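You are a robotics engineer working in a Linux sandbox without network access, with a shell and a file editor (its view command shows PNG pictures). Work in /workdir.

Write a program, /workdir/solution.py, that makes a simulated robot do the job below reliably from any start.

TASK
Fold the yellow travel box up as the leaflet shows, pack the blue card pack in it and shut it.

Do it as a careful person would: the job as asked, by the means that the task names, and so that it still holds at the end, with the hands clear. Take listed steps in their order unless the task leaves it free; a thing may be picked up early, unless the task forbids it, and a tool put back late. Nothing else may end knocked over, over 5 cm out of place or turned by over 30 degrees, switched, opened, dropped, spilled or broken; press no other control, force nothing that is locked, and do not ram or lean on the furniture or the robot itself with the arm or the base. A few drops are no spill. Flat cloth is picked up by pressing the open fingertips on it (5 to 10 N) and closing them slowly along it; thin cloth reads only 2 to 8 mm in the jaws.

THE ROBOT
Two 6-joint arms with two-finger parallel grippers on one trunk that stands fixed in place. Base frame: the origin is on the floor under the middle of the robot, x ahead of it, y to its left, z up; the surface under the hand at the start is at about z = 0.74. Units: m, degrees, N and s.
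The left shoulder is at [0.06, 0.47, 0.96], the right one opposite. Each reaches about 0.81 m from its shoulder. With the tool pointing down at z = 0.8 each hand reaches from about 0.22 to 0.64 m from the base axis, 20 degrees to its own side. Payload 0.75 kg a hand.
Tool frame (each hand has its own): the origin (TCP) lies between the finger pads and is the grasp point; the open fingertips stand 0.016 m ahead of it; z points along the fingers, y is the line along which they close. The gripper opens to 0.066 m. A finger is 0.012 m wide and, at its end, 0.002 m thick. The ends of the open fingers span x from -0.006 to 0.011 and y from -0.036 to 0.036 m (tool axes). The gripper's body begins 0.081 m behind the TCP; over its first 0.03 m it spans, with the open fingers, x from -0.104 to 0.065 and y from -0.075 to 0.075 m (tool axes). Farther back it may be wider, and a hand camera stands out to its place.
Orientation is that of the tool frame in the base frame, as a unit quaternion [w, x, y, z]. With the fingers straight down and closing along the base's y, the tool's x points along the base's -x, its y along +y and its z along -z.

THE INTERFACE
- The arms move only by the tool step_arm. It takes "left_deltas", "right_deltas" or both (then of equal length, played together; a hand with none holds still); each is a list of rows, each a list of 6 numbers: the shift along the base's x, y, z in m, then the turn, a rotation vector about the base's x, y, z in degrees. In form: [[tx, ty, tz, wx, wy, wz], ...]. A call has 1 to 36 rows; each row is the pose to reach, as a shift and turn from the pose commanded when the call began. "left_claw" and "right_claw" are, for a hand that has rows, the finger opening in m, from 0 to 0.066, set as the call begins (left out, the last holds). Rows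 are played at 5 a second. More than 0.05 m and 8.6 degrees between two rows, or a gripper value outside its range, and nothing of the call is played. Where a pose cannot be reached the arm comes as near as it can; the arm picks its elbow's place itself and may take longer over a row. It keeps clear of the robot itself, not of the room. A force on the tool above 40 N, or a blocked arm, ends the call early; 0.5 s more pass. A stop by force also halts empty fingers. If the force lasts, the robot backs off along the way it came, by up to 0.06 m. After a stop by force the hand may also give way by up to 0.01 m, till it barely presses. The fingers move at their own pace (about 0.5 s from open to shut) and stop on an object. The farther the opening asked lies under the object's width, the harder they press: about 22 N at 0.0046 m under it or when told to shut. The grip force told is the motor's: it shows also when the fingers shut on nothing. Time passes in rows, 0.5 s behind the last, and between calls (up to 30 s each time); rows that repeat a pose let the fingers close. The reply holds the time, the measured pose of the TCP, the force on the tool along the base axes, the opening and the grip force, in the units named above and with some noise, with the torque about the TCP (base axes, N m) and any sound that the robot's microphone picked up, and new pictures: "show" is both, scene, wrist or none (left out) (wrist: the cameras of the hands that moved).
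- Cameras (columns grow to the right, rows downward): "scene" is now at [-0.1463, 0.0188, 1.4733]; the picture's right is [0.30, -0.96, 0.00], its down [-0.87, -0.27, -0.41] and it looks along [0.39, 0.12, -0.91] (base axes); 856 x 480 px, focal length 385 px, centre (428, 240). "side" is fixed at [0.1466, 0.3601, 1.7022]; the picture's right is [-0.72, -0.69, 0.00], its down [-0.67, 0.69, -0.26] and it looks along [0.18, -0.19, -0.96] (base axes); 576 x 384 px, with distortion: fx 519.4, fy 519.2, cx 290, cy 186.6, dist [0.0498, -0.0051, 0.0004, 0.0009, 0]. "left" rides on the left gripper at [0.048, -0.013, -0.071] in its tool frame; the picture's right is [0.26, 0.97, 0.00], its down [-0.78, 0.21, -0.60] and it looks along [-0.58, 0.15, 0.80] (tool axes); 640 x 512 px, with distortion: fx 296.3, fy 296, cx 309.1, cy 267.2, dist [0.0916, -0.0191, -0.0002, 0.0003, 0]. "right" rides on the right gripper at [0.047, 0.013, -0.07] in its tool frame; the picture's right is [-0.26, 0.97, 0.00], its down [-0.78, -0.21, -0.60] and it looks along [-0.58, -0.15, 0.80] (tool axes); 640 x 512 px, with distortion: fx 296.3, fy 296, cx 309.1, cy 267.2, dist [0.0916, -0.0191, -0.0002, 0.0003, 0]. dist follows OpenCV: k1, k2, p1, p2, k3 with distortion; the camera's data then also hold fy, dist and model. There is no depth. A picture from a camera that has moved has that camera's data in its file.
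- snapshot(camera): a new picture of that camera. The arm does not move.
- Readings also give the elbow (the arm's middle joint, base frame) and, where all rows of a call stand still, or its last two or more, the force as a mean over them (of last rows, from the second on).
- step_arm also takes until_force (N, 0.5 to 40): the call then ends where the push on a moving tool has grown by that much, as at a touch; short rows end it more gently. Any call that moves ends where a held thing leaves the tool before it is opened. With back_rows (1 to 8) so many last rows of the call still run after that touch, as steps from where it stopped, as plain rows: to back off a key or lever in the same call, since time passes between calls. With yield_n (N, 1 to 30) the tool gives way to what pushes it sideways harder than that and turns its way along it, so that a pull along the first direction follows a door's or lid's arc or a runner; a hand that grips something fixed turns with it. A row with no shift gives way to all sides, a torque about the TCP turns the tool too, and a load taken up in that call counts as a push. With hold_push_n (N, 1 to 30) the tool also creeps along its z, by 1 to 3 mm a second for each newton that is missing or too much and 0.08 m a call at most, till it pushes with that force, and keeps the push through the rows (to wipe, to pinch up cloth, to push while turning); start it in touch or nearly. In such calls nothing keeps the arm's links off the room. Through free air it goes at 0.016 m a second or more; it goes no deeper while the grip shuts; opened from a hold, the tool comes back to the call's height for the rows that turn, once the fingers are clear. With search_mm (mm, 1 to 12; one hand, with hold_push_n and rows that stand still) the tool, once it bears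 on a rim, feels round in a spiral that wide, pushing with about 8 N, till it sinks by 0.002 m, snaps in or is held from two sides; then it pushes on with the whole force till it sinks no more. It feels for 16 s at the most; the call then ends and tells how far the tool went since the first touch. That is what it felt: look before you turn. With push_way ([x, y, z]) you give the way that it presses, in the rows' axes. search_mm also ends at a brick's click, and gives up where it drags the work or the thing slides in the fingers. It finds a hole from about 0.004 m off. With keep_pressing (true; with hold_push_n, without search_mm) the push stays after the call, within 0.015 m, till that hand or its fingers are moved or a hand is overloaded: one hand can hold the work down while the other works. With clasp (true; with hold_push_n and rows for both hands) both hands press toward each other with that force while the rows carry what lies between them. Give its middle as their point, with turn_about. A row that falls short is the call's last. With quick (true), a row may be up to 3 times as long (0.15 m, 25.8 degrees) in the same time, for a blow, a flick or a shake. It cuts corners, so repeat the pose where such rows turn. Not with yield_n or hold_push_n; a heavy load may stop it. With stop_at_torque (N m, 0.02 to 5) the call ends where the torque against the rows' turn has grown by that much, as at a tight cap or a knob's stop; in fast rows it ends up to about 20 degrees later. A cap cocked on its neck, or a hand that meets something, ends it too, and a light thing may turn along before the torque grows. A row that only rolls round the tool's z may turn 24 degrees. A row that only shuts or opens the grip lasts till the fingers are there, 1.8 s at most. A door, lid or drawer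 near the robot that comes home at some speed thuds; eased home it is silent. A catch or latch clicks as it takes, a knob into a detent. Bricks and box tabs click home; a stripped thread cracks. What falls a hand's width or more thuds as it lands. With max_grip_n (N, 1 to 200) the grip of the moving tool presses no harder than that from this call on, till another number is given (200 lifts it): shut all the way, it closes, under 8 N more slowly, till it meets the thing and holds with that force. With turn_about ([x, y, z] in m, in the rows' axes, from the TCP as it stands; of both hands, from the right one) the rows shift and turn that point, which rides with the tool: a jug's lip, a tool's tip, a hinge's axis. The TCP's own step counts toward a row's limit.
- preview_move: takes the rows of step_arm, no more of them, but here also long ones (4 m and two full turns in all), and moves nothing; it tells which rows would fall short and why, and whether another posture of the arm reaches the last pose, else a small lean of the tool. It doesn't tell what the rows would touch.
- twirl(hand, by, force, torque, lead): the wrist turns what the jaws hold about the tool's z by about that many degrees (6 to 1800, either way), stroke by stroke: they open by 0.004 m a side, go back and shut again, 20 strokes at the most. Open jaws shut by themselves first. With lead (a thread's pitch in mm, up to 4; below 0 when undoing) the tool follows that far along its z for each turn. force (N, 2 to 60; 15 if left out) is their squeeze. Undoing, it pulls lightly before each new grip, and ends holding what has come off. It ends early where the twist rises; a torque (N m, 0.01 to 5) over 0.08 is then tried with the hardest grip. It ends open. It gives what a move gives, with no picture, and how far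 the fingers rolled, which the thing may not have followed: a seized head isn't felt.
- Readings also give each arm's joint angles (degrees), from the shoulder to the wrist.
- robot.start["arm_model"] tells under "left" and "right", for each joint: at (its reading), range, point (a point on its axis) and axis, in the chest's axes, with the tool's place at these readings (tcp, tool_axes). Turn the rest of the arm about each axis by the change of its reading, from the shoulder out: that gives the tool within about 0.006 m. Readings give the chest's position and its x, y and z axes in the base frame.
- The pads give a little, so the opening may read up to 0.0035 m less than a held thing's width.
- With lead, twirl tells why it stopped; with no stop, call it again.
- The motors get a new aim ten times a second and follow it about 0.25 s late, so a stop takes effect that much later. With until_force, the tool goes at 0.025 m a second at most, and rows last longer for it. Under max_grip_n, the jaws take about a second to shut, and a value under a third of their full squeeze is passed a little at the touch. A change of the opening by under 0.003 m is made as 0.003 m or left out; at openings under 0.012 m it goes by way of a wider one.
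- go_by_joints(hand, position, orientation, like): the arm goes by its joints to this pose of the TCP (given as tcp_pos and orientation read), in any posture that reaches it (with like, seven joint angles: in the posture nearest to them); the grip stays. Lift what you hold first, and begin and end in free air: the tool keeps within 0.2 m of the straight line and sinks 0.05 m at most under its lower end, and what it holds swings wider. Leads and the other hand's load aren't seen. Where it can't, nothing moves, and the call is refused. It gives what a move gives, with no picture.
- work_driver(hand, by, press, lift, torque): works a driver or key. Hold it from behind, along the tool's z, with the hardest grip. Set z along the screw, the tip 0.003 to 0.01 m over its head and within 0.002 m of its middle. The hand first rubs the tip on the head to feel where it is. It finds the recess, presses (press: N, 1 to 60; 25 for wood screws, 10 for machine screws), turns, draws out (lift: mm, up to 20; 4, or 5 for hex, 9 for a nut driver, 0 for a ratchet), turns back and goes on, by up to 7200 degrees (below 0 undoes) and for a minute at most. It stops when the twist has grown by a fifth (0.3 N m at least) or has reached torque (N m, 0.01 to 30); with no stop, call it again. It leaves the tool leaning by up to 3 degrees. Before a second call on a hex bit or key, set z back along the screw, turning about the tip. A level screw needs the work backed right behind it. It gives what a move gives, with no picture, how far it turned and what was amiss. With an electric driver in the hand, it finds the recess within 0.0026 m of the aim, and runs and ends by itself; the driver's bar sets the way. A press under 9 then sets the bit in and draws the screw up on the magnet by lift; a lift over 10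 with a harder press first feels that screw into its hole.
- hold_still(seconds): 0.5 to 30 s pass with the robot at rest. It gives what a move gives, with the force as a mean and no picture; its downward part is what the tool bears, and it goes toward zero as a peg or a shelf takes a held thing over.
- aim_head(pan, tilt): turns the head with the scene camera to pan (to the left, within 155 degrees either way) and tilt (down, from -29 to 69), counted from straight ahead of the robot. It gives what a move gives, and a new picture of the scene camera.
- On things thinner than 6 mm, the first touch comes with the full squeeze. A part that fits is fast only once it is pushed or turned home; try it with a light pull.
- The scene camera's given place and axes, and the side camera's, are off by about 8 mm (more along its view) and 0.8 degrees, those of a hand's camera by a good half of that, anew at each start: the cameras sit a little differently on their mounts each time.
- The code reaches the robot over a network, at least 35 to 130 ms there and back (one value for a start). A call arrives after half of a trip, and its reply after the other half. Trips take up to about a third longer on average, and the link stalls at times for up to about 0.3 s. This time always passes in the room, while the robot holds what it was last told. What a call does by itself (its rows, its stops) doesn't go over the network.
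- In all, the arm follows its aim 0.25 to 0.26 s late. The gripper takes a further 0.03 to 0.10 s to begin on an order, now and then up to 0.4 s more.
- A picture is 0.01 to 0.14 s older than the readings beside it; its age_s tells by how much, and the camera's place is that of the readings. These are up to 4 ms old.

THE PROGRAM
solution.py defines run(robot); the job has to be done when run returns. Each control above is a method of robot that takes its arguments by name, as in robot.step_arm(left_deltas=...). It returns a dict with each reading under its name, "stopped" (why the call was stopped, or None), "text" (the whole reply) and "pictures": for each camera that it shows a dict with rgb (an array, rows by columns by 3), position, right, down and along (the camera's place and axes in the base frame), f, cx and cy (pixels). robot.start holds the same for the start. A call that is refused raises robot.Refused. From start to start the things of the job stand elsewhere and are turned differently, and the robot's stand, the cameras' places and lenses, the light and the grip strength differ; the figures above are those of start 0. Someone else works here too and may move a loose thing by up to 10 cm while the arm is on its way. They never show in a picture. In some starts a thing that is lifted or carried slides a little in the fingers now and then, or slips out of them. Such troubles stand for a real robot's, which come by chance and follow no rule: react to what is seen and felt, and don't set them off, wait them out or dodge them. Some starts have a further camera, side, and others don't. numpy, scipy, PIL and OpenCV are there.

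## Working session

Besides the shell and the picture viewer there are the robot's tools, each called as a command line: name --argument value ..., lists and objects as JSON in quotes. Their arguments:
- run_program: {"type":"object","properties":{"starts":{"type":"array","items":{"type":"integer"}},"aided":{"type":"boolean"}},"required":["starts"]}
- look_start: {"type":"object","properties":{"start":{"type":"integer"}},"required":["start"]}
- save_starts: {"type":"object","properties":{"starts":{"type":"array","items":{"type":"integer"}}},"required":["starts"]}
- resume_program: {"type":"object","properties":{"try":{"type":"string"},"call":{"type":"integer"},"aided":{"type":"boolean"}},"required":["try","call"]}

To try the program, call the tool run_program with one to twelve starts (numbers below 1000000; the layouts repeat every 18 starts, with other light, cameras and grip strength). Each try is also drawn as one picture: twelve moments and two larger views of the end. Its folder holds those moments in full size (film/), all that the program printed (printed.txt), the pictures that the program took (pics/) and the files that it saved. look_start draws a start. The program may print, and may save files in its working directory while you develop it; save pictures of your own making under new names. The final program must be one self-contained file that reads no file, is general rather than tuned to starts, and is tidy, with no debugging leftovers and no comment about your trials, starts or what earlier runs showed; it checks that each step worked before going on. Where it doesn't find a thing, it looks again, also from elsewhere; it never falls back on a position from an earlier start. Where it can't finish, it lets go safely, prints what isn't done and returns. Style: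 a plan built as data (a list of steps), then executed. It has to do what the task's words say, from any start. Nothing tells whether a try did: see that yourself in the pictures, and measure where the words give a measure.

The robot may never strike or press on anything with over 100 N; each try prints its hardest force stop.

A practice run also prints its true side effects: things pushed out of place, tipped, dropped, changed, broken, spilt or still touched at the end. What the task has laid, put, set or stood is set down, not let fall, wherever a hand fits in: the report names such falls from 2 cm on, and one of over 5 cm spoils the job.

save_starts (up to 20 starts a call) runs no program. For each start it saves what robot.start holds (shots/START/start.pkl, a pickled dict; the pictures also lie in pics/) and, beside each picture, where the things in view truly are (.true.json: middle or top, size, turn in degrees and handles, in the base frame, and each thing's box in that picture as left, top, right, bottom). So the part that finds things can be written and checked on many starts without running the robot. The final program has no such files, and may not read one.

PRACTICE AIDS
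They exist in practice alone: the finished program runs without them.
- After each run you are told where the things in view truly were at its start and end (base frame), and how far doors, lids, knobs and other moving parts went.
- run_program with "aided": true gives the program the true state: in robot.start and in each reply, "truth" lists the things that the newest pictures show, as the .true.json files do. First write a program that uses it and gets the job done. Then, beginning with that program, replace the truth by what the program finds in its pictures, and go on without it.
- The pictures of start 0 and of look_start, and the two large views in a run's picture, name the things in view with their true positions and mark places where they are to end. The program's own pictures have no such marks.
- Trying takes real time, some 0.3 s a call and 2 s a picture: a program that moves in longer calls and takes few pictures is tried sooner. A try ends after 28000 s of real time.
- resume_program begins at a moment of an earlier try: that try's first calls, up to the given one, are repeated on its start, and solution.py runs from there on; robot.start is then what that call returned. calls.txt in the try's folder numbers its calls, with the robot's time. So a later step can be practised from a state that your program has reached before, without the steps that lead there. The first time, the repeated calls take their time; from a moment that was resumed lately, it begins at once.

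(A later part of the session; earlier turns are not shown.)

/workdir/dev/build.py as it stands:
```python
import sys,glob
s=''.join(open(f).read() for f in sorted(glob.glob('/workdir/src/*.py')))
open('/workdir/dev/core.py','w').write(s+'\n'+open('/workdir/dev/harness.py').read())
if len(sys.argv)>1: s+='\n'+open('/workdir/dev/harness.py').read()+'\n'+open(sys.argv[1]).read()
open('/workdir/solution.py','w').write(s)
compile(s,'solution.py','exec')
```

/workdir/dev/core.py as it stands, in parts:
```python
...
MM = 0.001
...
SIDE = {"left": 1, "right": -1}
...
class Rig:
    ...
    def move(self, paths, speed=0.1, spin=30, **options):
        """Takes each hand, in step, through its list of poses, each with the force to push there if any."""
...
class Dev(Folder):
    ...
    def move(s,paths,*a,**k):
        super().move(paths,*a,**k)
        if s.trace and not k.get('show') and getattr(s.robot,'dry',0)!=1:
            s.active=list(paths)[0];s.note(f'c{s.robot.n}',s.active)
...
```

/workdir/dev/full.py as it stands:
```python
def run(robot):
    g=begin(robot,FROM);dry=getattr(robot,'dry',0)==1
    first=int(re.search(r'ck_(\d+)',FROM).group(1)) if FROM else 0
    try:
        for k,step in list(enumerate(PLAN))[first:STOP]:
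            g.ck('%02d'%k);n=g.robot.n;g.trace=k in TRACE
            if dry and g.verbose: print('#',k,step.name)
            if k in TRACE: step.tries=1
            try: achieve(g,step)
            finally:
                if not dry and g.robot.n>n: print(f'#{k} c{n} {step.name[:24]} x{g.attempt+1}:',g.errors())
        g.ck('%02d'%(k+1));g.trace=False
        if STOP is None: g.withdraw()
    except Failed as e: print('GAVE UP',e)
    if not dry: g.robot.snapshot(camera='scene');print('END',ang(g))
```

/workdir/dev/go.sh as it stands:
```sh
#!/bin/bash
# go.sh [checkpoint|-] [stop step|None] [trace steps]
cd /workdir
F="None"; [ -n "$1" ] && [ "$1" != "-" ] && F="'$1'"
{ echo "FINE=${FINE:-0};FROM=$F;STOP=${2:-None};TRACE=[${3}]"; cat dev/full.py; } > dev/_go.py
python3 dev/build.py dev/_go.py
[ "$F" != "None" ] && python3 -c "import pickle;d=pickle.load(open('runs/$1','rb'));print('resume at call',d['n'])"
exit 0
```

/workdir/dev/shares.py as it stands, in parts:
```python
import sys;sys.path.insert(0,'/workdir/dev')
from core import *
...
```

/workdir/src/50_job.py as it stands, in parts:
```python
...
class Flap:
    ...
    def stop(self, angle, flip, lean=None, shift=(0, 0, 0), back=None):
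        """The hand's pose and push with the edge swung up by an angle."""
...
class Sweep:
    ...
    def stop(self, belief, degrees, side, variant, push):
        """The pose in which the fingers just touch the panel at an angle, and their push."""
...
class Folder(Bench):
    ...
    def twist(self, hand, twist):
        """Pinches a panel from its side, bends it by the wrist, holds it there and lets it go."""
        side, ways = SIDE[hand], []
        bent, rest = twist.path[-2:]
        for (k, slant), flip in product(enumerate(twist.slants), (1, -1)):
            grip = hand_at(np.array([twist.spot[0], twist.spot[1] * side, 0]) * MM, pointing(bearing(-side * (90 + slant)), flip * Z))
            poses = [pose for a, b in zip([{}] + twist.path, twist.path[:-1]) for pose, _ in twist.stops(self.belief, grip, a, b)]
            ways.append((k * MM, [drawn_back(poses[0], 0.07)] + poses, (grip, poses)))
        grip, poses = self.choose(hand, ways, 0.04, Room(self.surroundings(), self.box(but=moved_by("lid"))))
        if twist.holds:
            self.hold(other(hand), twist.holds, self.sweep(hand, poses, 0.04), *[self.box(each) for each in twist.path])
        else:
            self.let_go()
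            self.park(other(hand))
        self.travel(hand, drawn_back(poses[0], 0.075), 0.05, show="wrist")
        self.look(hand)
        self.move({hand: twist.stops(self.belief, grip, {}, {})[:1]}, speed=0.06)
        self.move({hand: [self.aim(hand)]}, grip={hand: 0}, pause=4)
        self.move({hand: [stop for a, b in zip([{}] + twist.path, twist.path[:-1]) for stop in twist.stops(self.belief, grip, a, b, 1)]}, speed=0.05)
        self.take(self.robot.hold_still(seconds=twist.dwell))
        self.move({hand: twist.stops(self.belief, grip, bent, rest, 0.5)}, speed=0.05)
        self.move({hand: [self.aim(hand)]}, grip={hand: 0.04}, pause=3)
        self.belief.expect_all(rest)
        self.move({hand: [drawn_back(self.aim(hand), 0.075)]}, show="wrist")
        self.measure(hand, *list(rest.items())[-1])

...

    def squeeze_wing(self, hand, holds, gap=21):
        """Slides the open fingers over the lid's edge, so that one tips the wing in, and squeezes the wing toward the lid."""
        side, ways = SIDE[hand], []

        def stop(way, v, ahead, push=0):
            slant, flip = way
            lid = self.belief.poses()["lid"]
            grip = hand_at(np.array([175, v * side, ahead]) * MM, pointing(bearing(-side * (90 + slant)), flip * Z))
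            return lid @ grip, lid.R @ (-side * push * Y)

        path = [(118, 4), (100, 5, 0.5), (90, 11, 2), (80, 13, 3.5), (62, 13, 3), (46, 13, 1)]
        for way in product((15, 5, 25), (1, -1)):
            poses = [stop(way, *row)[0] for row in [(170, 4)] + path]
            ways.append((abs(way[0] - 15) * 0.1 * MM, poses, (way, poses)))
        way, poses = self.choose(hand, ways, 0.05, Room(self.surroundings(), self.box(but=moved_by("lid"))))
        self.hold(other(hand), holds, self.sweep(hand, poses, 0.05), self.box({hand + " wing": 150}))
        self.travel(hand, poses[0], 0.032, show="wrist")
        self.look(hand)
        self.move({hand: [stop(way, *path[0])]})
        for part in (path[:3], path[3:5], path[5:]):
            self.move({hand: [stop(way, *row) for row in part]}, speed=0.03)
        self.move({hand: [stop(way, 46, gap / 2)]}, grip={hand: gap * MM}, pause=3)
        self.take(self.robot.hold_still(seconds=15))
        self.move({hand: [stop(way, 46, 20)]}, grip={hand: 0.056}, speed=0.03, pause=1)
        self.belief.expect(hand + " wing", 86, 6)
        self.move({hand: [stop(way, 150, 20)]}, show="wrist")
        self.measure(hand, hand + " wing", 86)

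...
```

```bash
cd /workdir && sed -n 282,301p src/50_job.py; cat runs/068_start0/printed.txt | cut -c1-200; echo; cat runs/068_start13/printed.txt | cut -c1-200
```

```text
        self.travel(hand, stop(4, start, 10, 25)[0], flap.width, show="wrist")
        self.look(hand)
        lean, (rise, force) = flap.lean[0], flap.rub
        for push in force + np.arange(3):
            self.move({hand: [stop(4, start, 6, 8)]})
            self.move({hand: [stop(4, start, 5, 0, 0, 4), stop(4, start, 0, 0, 6, 4), stop(4, start, 0, 0, max(6, push), 3)],
                       other(hand): [braced(0), braced(0), braced(push)]}, speed=0.02)
            way, away, table = felt(4)
            self.move({hand: [stop(4, way, away - height ** 2 / 80, table + height, push - height / 6) for height in np.linspace(0, rise, 4)]}, speed=0.01)
            self.move({hand: [stop(4, way, away + 1, table + rise - 1), stop(4, way, away + 7, table + rise)], other(hand): [braced(0)]}, speed=0.012)
            self.move({hand: [stop(10, start, away + 5, table, 0, 4), stop(10, start, away, table, 6, 4)]}, speed=0.02)
            self.move({hand: [stop(12, start * 0.8, away, table, 5, 3, 3), stop(lean, 0, away - 4, table, 5, 2, 3)]}, speed=0.015, spin=15)
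            if felt(lean)[1] < away - 2.2:
                break
            self.move({hand: [stop(lean, 0, away + 3, table + 1), stop(lean, 0, away + 8, table + 8)]}, speed=0.03)
        else:
            raise Failed("the fingertip did not get under the card")
        self.belief.expect(flap.crease, 4, 4)
        self.look(hand)
        self.swing_up(hand, flap, flip, 8, angle, 2)
   c3 pack scene False [303. -53.] [0.315, -0.048, 0.752]
#0 c0 find the blank, the pack x1: box 264 224 -27
   c14 pack right False [ 430. -290.] [0.425, -0.294, 0.752]
#1 c9 slide the pack out of th x1: box 264 224 -27
#2 c14 square the blank up x2: box 272 64 -2
#3 c28 match the hands to their x1: box 272 64 -2
   c59 left wing: exp 18 got 16 true 17 (calls 0 left lead 30)
#4 c36 tip a wing up as a handl x1: box 274 67 -4 lw=17
   c61 fit right 30 0.44 
   c70 back: exp 52 got 45 true 44 (calls 0 left lead 202)
#5 c59 raise the back wall x1: box 274 66 -4 back=44 lw=18
#6 c70 slide the box out x1: box 302 34 -1 back=41 lw=18
   c88 back: exp 67 got 66 true 66 (calls 0 left lead 46)
#7 c78 raise the back wall clea x1: box 304 38 -1 back=66 lw=18
#8 c88 slide the box farther ou x1: box 387 28 0 back=62(66!) lw=18
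   c114 fit left 66 0.34 LOST
   c114 front: exp 31 got 3 true 0 (calls 0 left lead 72)
   c127 front: exp 31 got 35 true 34 (calls 0 left lead 70)
#9 c96 raise the front wall x2: box 398 25 -7 front=34 back=60(66!)
   c139 front: exp 86 got 84 true 84 (calls 0 left lead 41)
#10 c127 crease the front wall x1: box 413 26 -16 front=84 back=59(66!) lfe=-1(-5!)
Trying to crease the back wall: the left hand has no room to work.
   c152 back: exp 63 got 60 true -99 (calls 2 scene lead 25)
   c168 back: exp 92 got 90 true 93 (calls 0 left lead 31)
#11 c139 crease the back wall x2: box 359 30 -2 front=72(78!) back=93 lid=7 lbe=-14(-10!) lw=13(18!) rbe=-14
   c183 left front ear: exp 89 got 93 true 92 (calls 3 left lead 18)
#12 c168 fold the left front ear  x1: box 359 29 -2 front=78 back=92 lid=7 lfe=92 lbe=-14 lw=13 rbe=-14
   c193 left back ear: exp 89 got 99 true 92 (calls 3 left lead 18) WRONG
#13 c183 fold the left back ear i x1: box 359 28 -2 front=78 back=86 lid=7 lfe=92 lbe=92(99!) lw=13 rbe=-14
   c205 right front ear: exp 89 got 92 true 91 (calls 0 right lead 14)
#14 c193 fold the right front ear x1: box 359 28 -2 front=78 back=86 lid=6 lfe=92 lbe=92(99!) rbe=-14
   c214 right back ear: exp 89 got 93 true 92 (calls 3 right lead 24)
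#15 c205 fold the right back ear  x1: box 359 29 -2 front=78 back=85 lid=6 lfe=92 lbe=92(99!) lw=13 rbe=92
   c226 front: exp 88 got 86 true 84 (calls 0 left lead 10)
   c233 front: exp 91 got 85 true 84 (calls 1 scene lead 10)
   c245 front: exp 94 got 85 true 84 (calls 1 scene lead 18)
#16 c214 set the front wall uprig x3: box 366 24 -7 front=84 back=85 lid=6 lfe=92 lbe=92(99!) lw=13 rbe=92
   c260 lid: exp -13 got -12 true -9 (calls 1 scene lead 94)
#17 c245 lean the lid back x1: box 364 23 -6 front=84 lid=-9 lfe=92 lbe=92(98!) lw=13 rbe=92
   c265 fit left 60 0.54 
   c281 right outer: exp 36 got 35 true 33 (calls 0 right lead 72)
#18 c260 raise the right outer wa x1: box 365 25 -6 front=84 lid=-8 lfe=92 lbe=92(98!) rbe=92 ro=33
   c307 fit right 57 0.21 LOST
   c307 fit right 79 0.27 LOST
   c308 right outer: exp 90 got 62 true 51 (calls 1 scene lead 11) WRONG
   c313 fit right 101 0.45 
   c335 right outer: exp 90 got 5 true 14 (calls 3 right lead 23) WRONG
   c341 fit right 77 0.44 
Trying to fold the right inner wall over the ears: the right hand cannot reach [ 0.27 -0.18  0.75].
   c348 fit right 0 0.00 
   c351 right outer: exp 5 got 15 true 14 (calls 4 right lead 46)
   c351 right top: exp 89 got 97 true 83 (calls 0 right lead 10) WRONG
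Trying to fold the right inner wall over the ears: the right hand cannot reach [ 0.24 -0.2   0.8 ].
#19 c281 fold the right inner wal x4: box 349 32 -16 front=73 back=80 lid=-8 lfe=84(93!) lbe=91(98!) rfe=96(90!) rbe=96(91!) ro=14 rt=83(97!) ri=24(89!)
GAVE UP the robot could not fold the right inner wall over the ears
END box [0.349, 0.031, 0.741] -16 t0 back=80 front=73 lbe=91 lfe=84 lt=1 lid=-8 rbe=96 rfe=96 ri=24 ro=14 rt=83

   c3 pack scene False [ 405. -149.] [0.396, -0.156, 0.752]
#0 c0 find the blank, the pack x1: box 368 112 -19
   c14 pack right False [ 431. -288.] [0.428, -0.286, 0.752]
#1 c9 slide the pack out of th x1: box 368 112 -19
#2 c14 square the blank up x1: box 337 65 -1
#3 c22 match the hands to their x1: box 337 65 -1
   c49 fit left 46 0.51 
   c53 left wing: exp 18 got 18 true 19 (calls 0 left lead 34)
#4 c30 tip a wing up as a handl x1: box 340 70 -3 lw=19
   c65 back: exp 59 got 53 true 52 (calls 0 left lead 204)
#5 c53 raise the back wall x1: box 342 72 -4 back=52 lw=20
Trying to slide the box out: the left hand cannot reach [0.39 0.19 0.82].
#6 c65 slide the box out x2: box 393 38 -2 lw=20
   c98 front: exp 31 got 35 true 35 (calls 0 left lead 73)
#9 c80 raise the front wall x1: box 397 37 -4 front=35 back=47(53!)
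   c111 front: exp 86 got 87 true 87 (calls 0 left lead 46)
#10 c98 crease the front wall x1: box 405 37 -9 front=87 back=47(52!) lfe=-6 rfe=-6
   c124 fit left 37 0.54 
   c129 back: exp 90 got 88 true 91 (calls 0 left lead 12)
#11 c111 crease the back wall x1: box 403 38 -2 front=76 lid=7 lbe=-11 lw=15 rfe=-6 rbe=-11
   c144 left front ear: exp 89 got 93 true 91 (calls 3 left lead 20)
#12 c129 fold the left front ear  x1: box 403 37 -2 front=78 lid=7 lbe=-11 lw=15 rfe=-6 rbe=-11
   c154 left back ear: exp 89 got 93 true 90 (calls 3 left lead 18)
#13 c144 fold the left back ear i x1: box 402 36 -2 front=78 back=85 lid=7 lw=15 rfe=-6
   c166 right front ear: exp 89 got 93 true 92 (calls 0 right lead 10)
#14 c154 fold the right front ear x1: box 402 37 -2 front=78 back=85 lid=6 lw=15 rfe=92
   c172 right back ear: exp 89 got 93 true 91 (calls 0 right lead 9)
#15 c166 fold the right back ear  x1: box 402 38 -2 front=78 back=84 lid=6 rfe=92
   c183 front: exp 88 got 87 true 87 (calls 0 left lead 16)
#16 c172 set the front wall uprig x1: box 404 36 -4 front=87 back=84 lid=6 lw=15 rfe=92
   c198 lid: exp -13 got -13 true -8 (calls 0 left lead 10)
#17 c183 lean the lid back x1: box 403 37 -3 front=87 lid=-8(-13!) lw=13(17!) rfe=92
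   c219 right outer: exp 36 got 35 true 33 (calls 0 right lead 79)
#18 c198 raise the right outer wa x1: box 403 40 -2 front=87 back=87 lid=-8(-12!) ro=33
   c240 heard click, click
   c243 right outer: exp 90 got 90 true 89 (calls 0 right lead 30)
#19 c219 fold the right inner wal x1: box 404 41 -2 front=87 back=87 lid=-8(-13!) lw=13(18!) ri=92
   c246 fit left 20 0.43 
   c258 lid: exp -25 got -25 true -22 (calls 1 scene lead 67)
#22 c243 lean the lid back x1: box 401 40 -3 front=87 lid=-22 ri=92
   c278 left outer: exp 36 got 35 true 32 (calls 0 left lead 107)
#23 c258 raise the left outer wal x1: box 401 35 -5 front=87 lo=32 lw=14 ri=92
   c298 heard click, click
   c301 left outer: exp 90 got 89 true 90 (calls 0 left lead 31)
#24 c278 fold the left inner wall x1: box 403 33 -5 lid=-22(-26!) li=92 ri=92
   c309 fit right 19 0.29 LOST
   c312 pack right False [402.  29.] [0.4, 0.032, 0.754]
#26 c301 put the pack in the box x1: box 403 33 -5 lid=-22(-26!) li=92 lw=14 ri=92
#27 c312 draw the box nearer x1: box 359 35 1 lid=-22(-26!) li=92 lw=14 ri=92
   c333 tuck: exp 48 got 44 true -99 (calls 0 right lead 20)
#28 c320 crease the tuck flap x1: box 359 35 1 lid=-20 ri=92
   c346 right wing: exp 45 got 46 true 45 (calls 0 right lead 22)
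#29 c333 bend the right wing in x1: box 357 34 0 lid=-22 lw=14 ri=92 rw=45
   c350 fit right 6 0.43 
   c361 left wing: exp 45 got 46 true 44 (calls 0 left lead 36)
#30 c346 bend the left wing in x1: box 356 36 0 lid=-22 lw=44 ri=92 rw=45
   c363 fit right 17 0.55 
   c378 left wing: exp 86 got 86 true 85 (calls 3 left lead 14)
#31 c361 crease the left wing x1: box 353 35 1 lid=-23 lw=85 ri=92
   c394 fit right 85 0.52 
   c394 fit right 81 0.50 
   c395 right wing: exp 86 got 74 true 75 (calls 1 scene lead 17)
   c405 fit right 75 0.48 
   c405 fit right 73 0.46 
   c406 right wing: exp 86 got 75 true 75 (calls 1 scene lead 19)
   c416 fit right 79 0.51 
   c417 right wing: exp 86 got 76 true 76 (calls 1 scene lead 16)
   c427 fit right 85 0.54 
   c427 fit right 87 0.54 
   c428 right wing: exp 86 got 75 true 76 (calls 1 scene lead 18)
#32 c378 crease the right wing x4: box 355 35 5 lw=85 rt=88 ri=92 rw=76
GAVE UP the robot could not crease the right wing
END box [0.355, 0.035, 0.741] 5 t0 back=89 front=90 lbe=90 lfe=90 li=91 lo=89 lt=88 lw=85 rfe=90 ri=92 ro=89 rt=88 rw=76
```

```bash
cd /workdir && dev/go.sh 068_start13/ck_32.pkl 33 32
```

```text
resume at call 378
```

resume_program --try "068_start13" --call 378 --aided true

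```text
start 13: the program ran to its end; ended at 1140 s after 28 calls; force stops 0; side effects: travel box is still touched; picture: runs/075_start13/film.png
truly, at the start (base frame, m): yellow travel box middle [0.368, 0.112, 0.741], turned -109.0 degrees; blue card pack middle [0.396, -0.156, 0.752], turned -81.0 degrees; yellow travel box inside top [0.371, 0.111, 0.742], turned -109.0 degrees; yellow travel box left outer wall middle [0.405, 0.22, 0.741], turned to -0.0 degrees (shut 90.0, open 0.0); yellow travel box left front ear middle [0.331, 0.244, 0.741], turned to -0.0 degrees (shut 90.0, open 0.0); yellow travel box left wall top middle [0.414, 0.245, 0.741], turned to 0.0 degrees (shut 90.0, open 0.0); yellow travel box left inner wall middle [0.422, 0.269, 0.741], turned to 0.0 degrees (shut 90.0, open 0.0); yellow travel box front wall middle [0.293, 0.138, 0.741], turned to 0.0 degrees (shut 90.0, open 0.0); yellow travel box left back ear middle [0.478, 0.193, 0.741], turned to 0.0 degrees (shut 90.0, open 0.0); yellow travel box back wall middle [0.443, 0.086, 0.741], turned to -0.0 degrees (shut 90.0, open 0.0); yellow travel box left lid wing middle [0.552, 0.154, 0.741], turned to 0.0 degrees (shut 90.0, open 0.0); yellow travel box right front ear middle [0.257, 0.032, 0.741], turned to -0.0 degrees (shut 90.0, open 0.0); yellow travel box right outer wall middle [0.33, 0.004, 0.741], turned to 0.0 degrees (shut 90.0, open 0.0); yellow travel box right inner wall middle [0.313, -0.044, 0.741], turned to 0.0 degrees (shut 90.0, open 0.0); yellow travel box lid middle [0.517, 0.06, 0.741], turned to -0.0 degrees (shut 90.0, open 0.0); yellow travel box right wall top middle [0.321, -0.02, 0.741], turned to 0.0 degrees (shut 90.0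, open 0.0)
truly, at the end (base frame, m): yellow travel box middle [0.353, 0.034, 0.741], turned -88.0 degrees; blue card pack middle [0.351, 0.03, 0.754], turned -87.0 degrees; yellow travel box inside top [0.357, 0.034, 0.742], turned -88.0 degrees; yellow travel box left front ear middle [0.318, 0.121, 0.763], turned to 89.5 degrees (shut 90.0, open 0.0); yellow travel box left inner wall middle [0.35, 0.12, 0.765], turned to 91.0 degrees (shut 90.0, open 0.0); yellow travel box left outer wall middle [0.35, 0.125, 0.765], turned to 89.4 degrees (shut 90.0, open 0.0); yellow travel box front wall middle [0.297, 0.032, 0.764], turned to 89.7 degrees (shut 90.0, open 0.0); yellow travel box left wall top middle [0.35, 0.123, 0.788], turned to 88.1 degrees (shut 90.0, open 0.0); yellow travel box left back ear middle [0.382, 0.124, 0.763], turned to 89.5 degrees (shut 90.0, open 0.0); yellow travel box right lid wing middle [0.42, -0.051, 0.847], turned to 74.4 degrees (shut 90.0, open 0.0); yellow travel box back wall middle [0.409, 0.036, 0.765], turned to 89.2 degrees (shut 90.0, open 0.0); yellow travel box right wall top middle [0.356, -0.055, 0.788], turned to 87.5 degrees (shut 90.0, open 0.0); yellow travel box left lid wing middle [0.414, 0.12, 0.848], turned to 85.0 degrees (shut 90.0, open 0.0); yellow travel box right inner wall middle [0.356, -0.052, 0.765], turned to 91.6 degrees (shut 90.0, open 0.0); yellow travel box right front ear middle [0.324, -0.056, 0.763], turned to 89.5 degrees (shut 90.0, open 0.0); yellow travel box lid middle [0.431, 0.037, 0.838], turned to -22.5 degrees (shut 90.0, open 0.0)
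truly, parts that move: yellow travel box left outer wall turns from 90 (shut) to 0 (open) degrees: -0 at the start, -0.4 to 90.5 on the way, 89.4 at the end; yellow travel box left front ear turns from 90 (shut) to 0 (open) degrees: -0 at the start, -18.5 to 152.1 on the way, 89.5 at the end; yellow travel box left wall top turns from 90 (shut) to 0 (open) degrees: 0 at the start, -0.5 to 101.3 on the way, 88.1 at the end; yellow travel box left inner wall turns from 90 (shut) to 0 (open) degrees: 0 at the start, 0 to 106.9 on the way, 91 at the end; yellow travel box front wall turns from 90 (shut) to 0 (open) degrees: 0 at the start, 0 to 145.4 on the way, 89.7 at the end; yellow travel box left back ear turns from 90 (shut) to 0 (open) degrees: 0 at the start, -24 to 151.6 on the way, 89.5 at the end; yellow travel box back wall turns from 90 (shut) to 0 (open) degrees: -0 at the start, -0 to 97.1 on the way, 89.2 at the end; yellow travel box left lid wing turns from 90 (shut) to 0 (open) degrees: 0 at the start, 0 to 148.1 on the way, 85 at the end
[0] c379 r: tip [-17.  36.  27.] f [ 3.  5. -1.] w0  box 353 34 1 t0 back=90 front=90 lbe=90 lfe=90 li=91 lo=89 lt=88 lw=85 lid=-23 rfe=90 ri=92 ro=89 rt=88
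[1] c382 l: tip [ 53. 143. 204.] f [-0. -0. -2.] w0  box 353 34 1 t0 rbe=90 rw=45 tf=44
[2] c385 l: tip [-21.  45.   1.] f [-1.  2. 14.] w0  box 353 34 1 t0 
[3] c387 l: tip [-21.  46.   1.] f [ 2. -1. 17.] w0  box 353 34 1 t0 
[4] c391 r: tip [  88. -119.  104.] f [-3. -1.  1.] w32 | hold [-21.  45.   1.] [ 1. -2. 17.] box 353 34 1 t0 
[5] c393 r: tip [ 83. -91. 105.] f [-1. -1. -1.] w32 | hold [-21.  45.   1.] [ 1. -2. 16.] box 353 34 1 t0 lid=-21 rw=84
[6] c395 r: tip [ 79. -60. 108.] f [-4. -3.  2.] w32 | hold [-21.  45.   1.] [ 1. -2. 16.] box 353 34 1 t0 rw=129
[7] c397 r: tip [ 82. -48. 107.] f [-3. -3.  0.] w32 | hold [-21.  45.   1.] [ 1. -1. 16.] box 353 34 1 t0 lid=-23 rw=126
[8] c399 r: tip [ 83. -47. 107.] f [-4. -1.  2.] w30 | hold [-21.  45.   1.] [ 1. -2. 16.] box 353 34 1 t0 back=89 rw=127
[9] c402 r: tip [ 87. -47. 105.] f [ 3.  3. -3.] w56 | hold [-22.  44.   1.] [ 1. -1. 15.] box 353 34 2 t0 lid=-22 rw=74
   c404 fit right 83 0.52 
   c404 fit right 78 0.48 
   c405 right wing: exp 86 got 74 true 74 (calls 1 scene lead 16)
#32 c378 crease the right wing x1: box 353 34 2 lid=-22 lw=85 rt=88 ri=92 rw=74
GAVE UP the robot could not crease the right wing
END box [0.353, 0.034, 0.741] 2 t0 back=89 front=90 lbe=90 lfe=90 li=91 lo=89 lt=88 lw=85 lid=-22 rfe=90 ri=92 rt=88 rw=74
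```

```bash
cd /workdir && python3 - <<'E'
import sys;sys.path.insert(0,'/workdir/dev');from sub import *
f='src/50_job.py'
sub(f,"def squeeze_wing(self, hand, holds, gap=21):","def squeeze_wing(self, hand, holds):")
sub(f,"        side, ways = SIDE[hand], []\n\n        def stop(way, v, ahead, push=0):","        side, gap, ways = SIDE[hand], 21 - 2 * self.attempt, []\n\n        def stop(way, v, ahead, push=0):")
sub(f,"(62, 13, 3), (46, 13, 1)]","(64, 13, 3), (44, gap / 2, 2)]")
sub(f,"""        for part in (path[:3], path[3:5], path[5:]):
            self.move({hand: [stop(way, *row) for row in part]}, speed=0.03)
        self.move({hand: [stop(way, 46, gap / 2)]}, grip={hand: gap * MM}, pause=3)
""","""        for part in (path[:3], path[3:5]):
            self.move({hand: [stop(way, *row) for row in part]}, speed=0.03)
        self.move({hand: [stop(way, *path[5])]}, speed=0.02, grip={hand: gap * MM}, pause=2)
""")
E
dev/go.sh 068_start13/ck_32.pkl None 32,33,34
```

```text
resume at call 378
```

resume_program --try "068_start13" --call 378 --aided true

```text
start 13: the program ran to its end; ended at 1229 s after 74 calls; force stops 0; side effects: none; picture: runs/076_start13/film.png
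truly, at the start (base frame, m): yellow travel box middle [0.368, 0.112, 0.741], turned -109.0 degrees; blue card pack middle [0.396, -0.156, 0.752], turned -81.0 degrees; yellow travel box inside top [0.371, 0.111, 0.742], turned -109.0 degrees; yellow travel box left outer wall middle [0.405, 0.22, 0.741], turned to -0.0 degrees (shut 90.0, open 0.0); yellow travel box left front ear middle [0.331, 0.244, 0.741], turned to -0.0 degrees (shut 90.0, open 0.0); yellow travel box left wall top middle [0.414, 0.245, 0.741], turned to 0.0 degrees (shut 90.0, open 0.0); yellow travel box left inner wall middle [0.422, 0.269, 0.741], turned to 0.0 degrees (shut 90.0, open 0.0); yellow travel box front wall middle [0.293, 0.138, 0.741], turned to 0.0 degrees (shut 90.0, open 0.0); yellow travel box left back ear middle [0.478, 0.193, 0.741], turned to 0.0 degrees (shut 90.0, open 0.0); yellow travel box back wall middle [0.443, 0.086, 0.741], turned to -0.0 degrees (shut 90.0, open 0.0); yellow travel box left lid wing middle [0.552, 0.154, 0.741], turned to 0.0 degrees (shut 90.0, open 0.0); yellow travel box right front ear middle [0.257, 0.032, 0.741], turned to -0.0 degrees (shut 90.0, open 0.0); yellow travel box right outer wall middle [0.33, 0.004, 0.741], turned to 0.0 degrees (shut 90.0, open 0.0); yellow travel box right inner wall middle [0.313, -0.044, 0.741], turned to 0.0 degrees (shut 90.0, open 0.0); yellow travel box lid middle [0.517, 0.06, 0.741], turned to -0.0 degrees (shut 90.0, open 0.0); yellow travel box right wall top middle [0.321, -0.02, 0.741], turned to 0.0 degrees (shut 90.0, open 0.0)
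truly, at the end (base frame, m): yellow travel box middle [0.352, 0.032, 0.741], turned -87.0 degrees; blue card pack middle [0.351, 0.029, 0.754], turned -86.0 degrees; yellow travel box inside top [0.356, 0.032, 0.742], turned -87.0 degrees; yellow travel box back wall middle [0.408, 0.035, 0.765], turned to 91.2 degrees (shut 90.0, open 0.0); yellow travel box lid middle [0.352, 0.032, 0.786], turned to 90.9 degrees (shut 90.0, open 0.0); yellow travel box front wall middle [0.296, 0.029, 0.764], turned to 89.3 degrees (shut 90.0, open 0.0); yellow travel box tuck flap middle [0.298, 0.029, 0.763], turned to 88.5 degrees (shut 90.0, open 0.0); yellow travel box left wall top middle [0.347, 0.121, 0.788], turned to 88.2 degrees (shut 90.0, open 0.0); yellow travel box left lid wing middle [0.346, 0.115, 0.769], turned to 88.7 degrees (shut 90.0, open 0.0); yellow travel box left inner wall middle [0.348, 0.118, 0.765], turned to 91.0 degrees (shut 90.0, open 0.0); yellow travel box left front ear middle [0.315, 0.119, 0.763], turned to 89.5 degrees (shut 90.0, open 0.0); yellow travel box left outer wall middle [0.347, 0.123, 0.765], turned to 89.4 degrees (shut 90.0, open 0.0); yellow travel box right wall top middle [0.357, -0.056, 0.788], turned to 87.5 degrees (shut 90.0, open 0.0); yellow travel box right lid wing middle [0.355, -0.05, 0.769], turned to 91.7 degrees (shut 90.0, open 0.0); yellow travel box right inner wall middle [0.357, -0.054, 0.765], turned to 91.6 degrees (shut 90.0, open 0.0); yellow travel box right outer wall middle [0.357, -0.059, 0.765], turned to 89.4 degrees (shut 90.0, open 0.0)
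truly, parts that move: yellow travel box left outer wall turns from 90 (shut) to 0 (open) degrees: -0 at the start, -0 to 89.4 on the way, 89.4 at the end; yellow travel box left front ear turns from 90 (shut) to 0 (open) degrees: -0 at the start, -0 to 89.5 on the way, 89.5 at the end; yellow travel box left wall top turns from 90 (shut) to 0 (open) degrees: 0 at the start, 0 to 88.2 on the way, 88.2 at the end; yellow travel box left inner wall turns from 90 (shut) to 0 (open) degrees: 0 at the start, 0 to 91 on the way, 91 at the end; yellow travel box front wall turns from 90 (shut) to 0 (open) degrees: 0 at the start, 0 to 89.8 on the way, 89.3 at the end; yellow travel box left back ear turns from 90 (shut) to 0 (open) degrees: 0 at the start, 0 to 89.5 on the way, 89.5 at the end; yellow travel box back wall turns from 90 (shut) to 0 (open) degrees: -0 at the start, -0 to 91.6 on the way, 91.2 at the end; yellow travel box left lid wing turns from 90 (shut) to 0 (open) degrees: 0 at the start, 0 to 88.7 on the way, 88.7 at the end
08.] f [-3. -4.  1.] w32 | hold [-22.  44.   1.] [ 1. -1. 16.] box 353 34 1 t0 rw=129
[7] c397 r: tip [ 78. -45. 109.] f [-3. -3.  1.] w20 | hold [-22.  44.   1.] [ 2. -1. 16.] box 353 34 1 t0 rw=154
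[8] c400 r: tip [ 87. -47. 106.] f [ 4.  2. -3.] w56 | hold [-22.  44.   1.] [ 1. -0. 16.] box 352 34 1 t0 rw=92
   c402 fit right 56 0.37 LOST
   c402 fit right 59 0.38 LOST
   c405 right wing: exp 86 got 97 true 92 (calls 3 right lead 11)
#32 c378 crease the right wing x1: box 352 34 1 lid=-20 tuck=44 lw=85 rt=88 ri=92 rw=92(97!)
[9] c406 l: tip [-23.  44.  27.] f [ 0.  0. -2.] w0  box 352 35 1 t0 ro=89
[10] c409 r: tip [  50. -117.  167.] f [-0. -0. -1.] w50  box 352 35 1 t0 
[11] c412 r: tip [ 61. -61. 155.] f [-3. -2.  1.] w50  box 352 35 1 t0 
[12] c414 r: tip [ 84. -60. 166.] f [-3. -2.  0.] w1  box 352 35 1 t0 tf=46
[13] c416 r: tip [-64. -60. 102.] f [-1. -1.  4.] w1  box 353 32 2 t0 back=92 lw=87 lid=56 rfe=90 tf=42
[14] c419 r: tip [-20. -62. 143.] f [-2.  0.  1.] w1  box 355 33 1 t0 back=91 lw=85 lid=33
[15] c421 r: tip [-20. -62. 129.] f [-0. -0. -3.] w40  box 355 33 2 t0 
   c423 lid: exp 28 got 31 true 33 (calls 0 right lead 138)
#33 c405 lower the lid with the w x1: box 355 33 2 lid=33 tuck=42 lw=85 rt=88 ri=92 rw=92(96!)
[16] c426 l: tip [64.  9. 38.] f [ 5. -3. -1.] w0  box 355 33 2 t0 
[17] c429 r: tip [ -8.   4. 150.] f [0. 2. 2.] w40  box 355 33 2 t0 
[18] c431 r: tip [-55.   6.  93.] f [0. 5. 0.] w40  box 356 32 3 t0 lw=87 lid=55 tf=74
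[19] c433 r: tip [-50.   6.  80.] f [-0.  4.  1.] w40  box 356 32 3 t0 lid=59 tf=96
[20] c435 r: tip [-47.   6.  73.] f [-2.  0.  3.] w40  box 356 32 3 t0 back=92 lw=88 lid=62 tf=108
[21] c437 r: tip [-48.   6.  66.] f [-2.  1.  2.] w40  box 356 32 3 t0 lid=66 tf=110
[22] c439 r: tip [-48.   5.  64.] f [-2.  1.  3.] w40  box 356 32 3 t0 
[23] c441 r: tip [-51.   4.  51.] f [-3.  1.  2.] w40  box 356 32 3 t0 lid=74
[24] c443 r: tip [-53.   5.  61.] f [-2. -5.  2.] w40  box 357 33 3 t0 back=91 tf=100
[25] c445 r: tip [-76.   5.  55.] f [ 5.  6. -1.] w66  box 353 33 3 t0 lid=75
[26] c447 r: tip [-80.   3.  36.] f [-0. -1.  7.] w66  box 352 32 3 t0 front=89 lw=89 lid=91 tf=88
   c451 lid: exp 89 got 84 true 91 (calls 1 scene lead 37)
#34 c423 tuck the flap in and shu x1: box 352 32 3 back=91 lid=91(84!) lw=89 rt=88 ri=92 rw=92(96!)
GAVE UP the robot could not tuck the flap in and shut the lid
END box [0.352, 0.032, 0.741] 3 t0 back=91 front=89 lfe=90 li=91 lo=89 lt=88 lw=89 lid=91 ri=92 ro=89 rt=88 rw=92 tf=88
```

```bash
cd /workdir && ls runs/076_start13/views | tail -12; cat dev/vw.py; python3 dev/vw.py /tmp/a.png 3 076_start13:402_right 076_start13:403_scene 076_start13:450_right 076_start13:451_scene 2>&1 | tail
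```

```text
430_right.pkl
432_right.pkl
434_right.pkl
436_right.pkl
438_right.pkl
440_right.pkl
442_right.pkl
444_right.pkl
446_right.pkl
448_right.pkl
450_right.pkl
451_scene.pkl
"""vw.py out.png cols viewfiles... : belief overlay (as before the fit; F=1 after)"""
import sys;sys.path.insert(0,'/workdir/dev')
from core import *
ims=[]
for fn in sys.argv[3:]:
    fn=glob.glob('/workdir/runs/'+fn.replace(':','/views/')+'*')[0]
    g,v=load_view(fn)
    if os.environ.get('T'): g.truths()
    if os.environ.get('F'): g.fit_box(v)
    im=overlay(g.belief,v) if not os.environ.get('RAW') else (255*(v.rgb/255.)**.7).astype(np.uint8)
    if v.camera=='scene':
        c=v.project(v.stated,g.belief.frame()([0.02,0,.05])).astype(int);x0=np.clip(c[0]-120,0,im.shape[1]-240);y0=np.clip(c[1]-96,0,im.shape[0]-192);im=cv2.resize(im[y0:y0+192,x0:x0+240],(640,512),interpolation=cv2.INTER_CUBIC)
    else: im=im[::-1,::-1].copy()
    s=float(os.environ.get('S',1));im=cv2.resize(im,None,fx=s,fy=s,interpolation=cv2.INTER_AREA)
    cv2.putText(im,fn.split('/')[3][4:]+' '+os.path.basename(fn)[:-4],(5,16),0,.5,(255,255,255),1);ims.append(im)
    print(os.path.basename(fn),g.errors(),'seen',getattr(g,'seen',None))
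sheet(ims,sys.argv[1],int(sys.argv[2]))
402_right.pkl box 352 34 1 lid=-20 tuck=44 lw=85 rt=88 ri=92 rw=92(86!) seen (np.int64(64), np.float64(0.7111111111111111))
403_scene.pkl box 352 34 1 lid=-20 tuck=44 lw=85 rt=88 ri=92 rw=92(96!) seen (np.int64(59), np.float64(0.38311688311688313))
450_right.pkl box 352 32 3 lw=89 rt=88 ri=92 rw=92(96!) seen (np.int64(87), np.float64(0.87))
451_scene.pkl box 352 32 3 lid=91(82!) lw=89 rt=88 ri=92 rw=92(96!) seen (np.int64(81), np.float64(0.6639344262295082))
```

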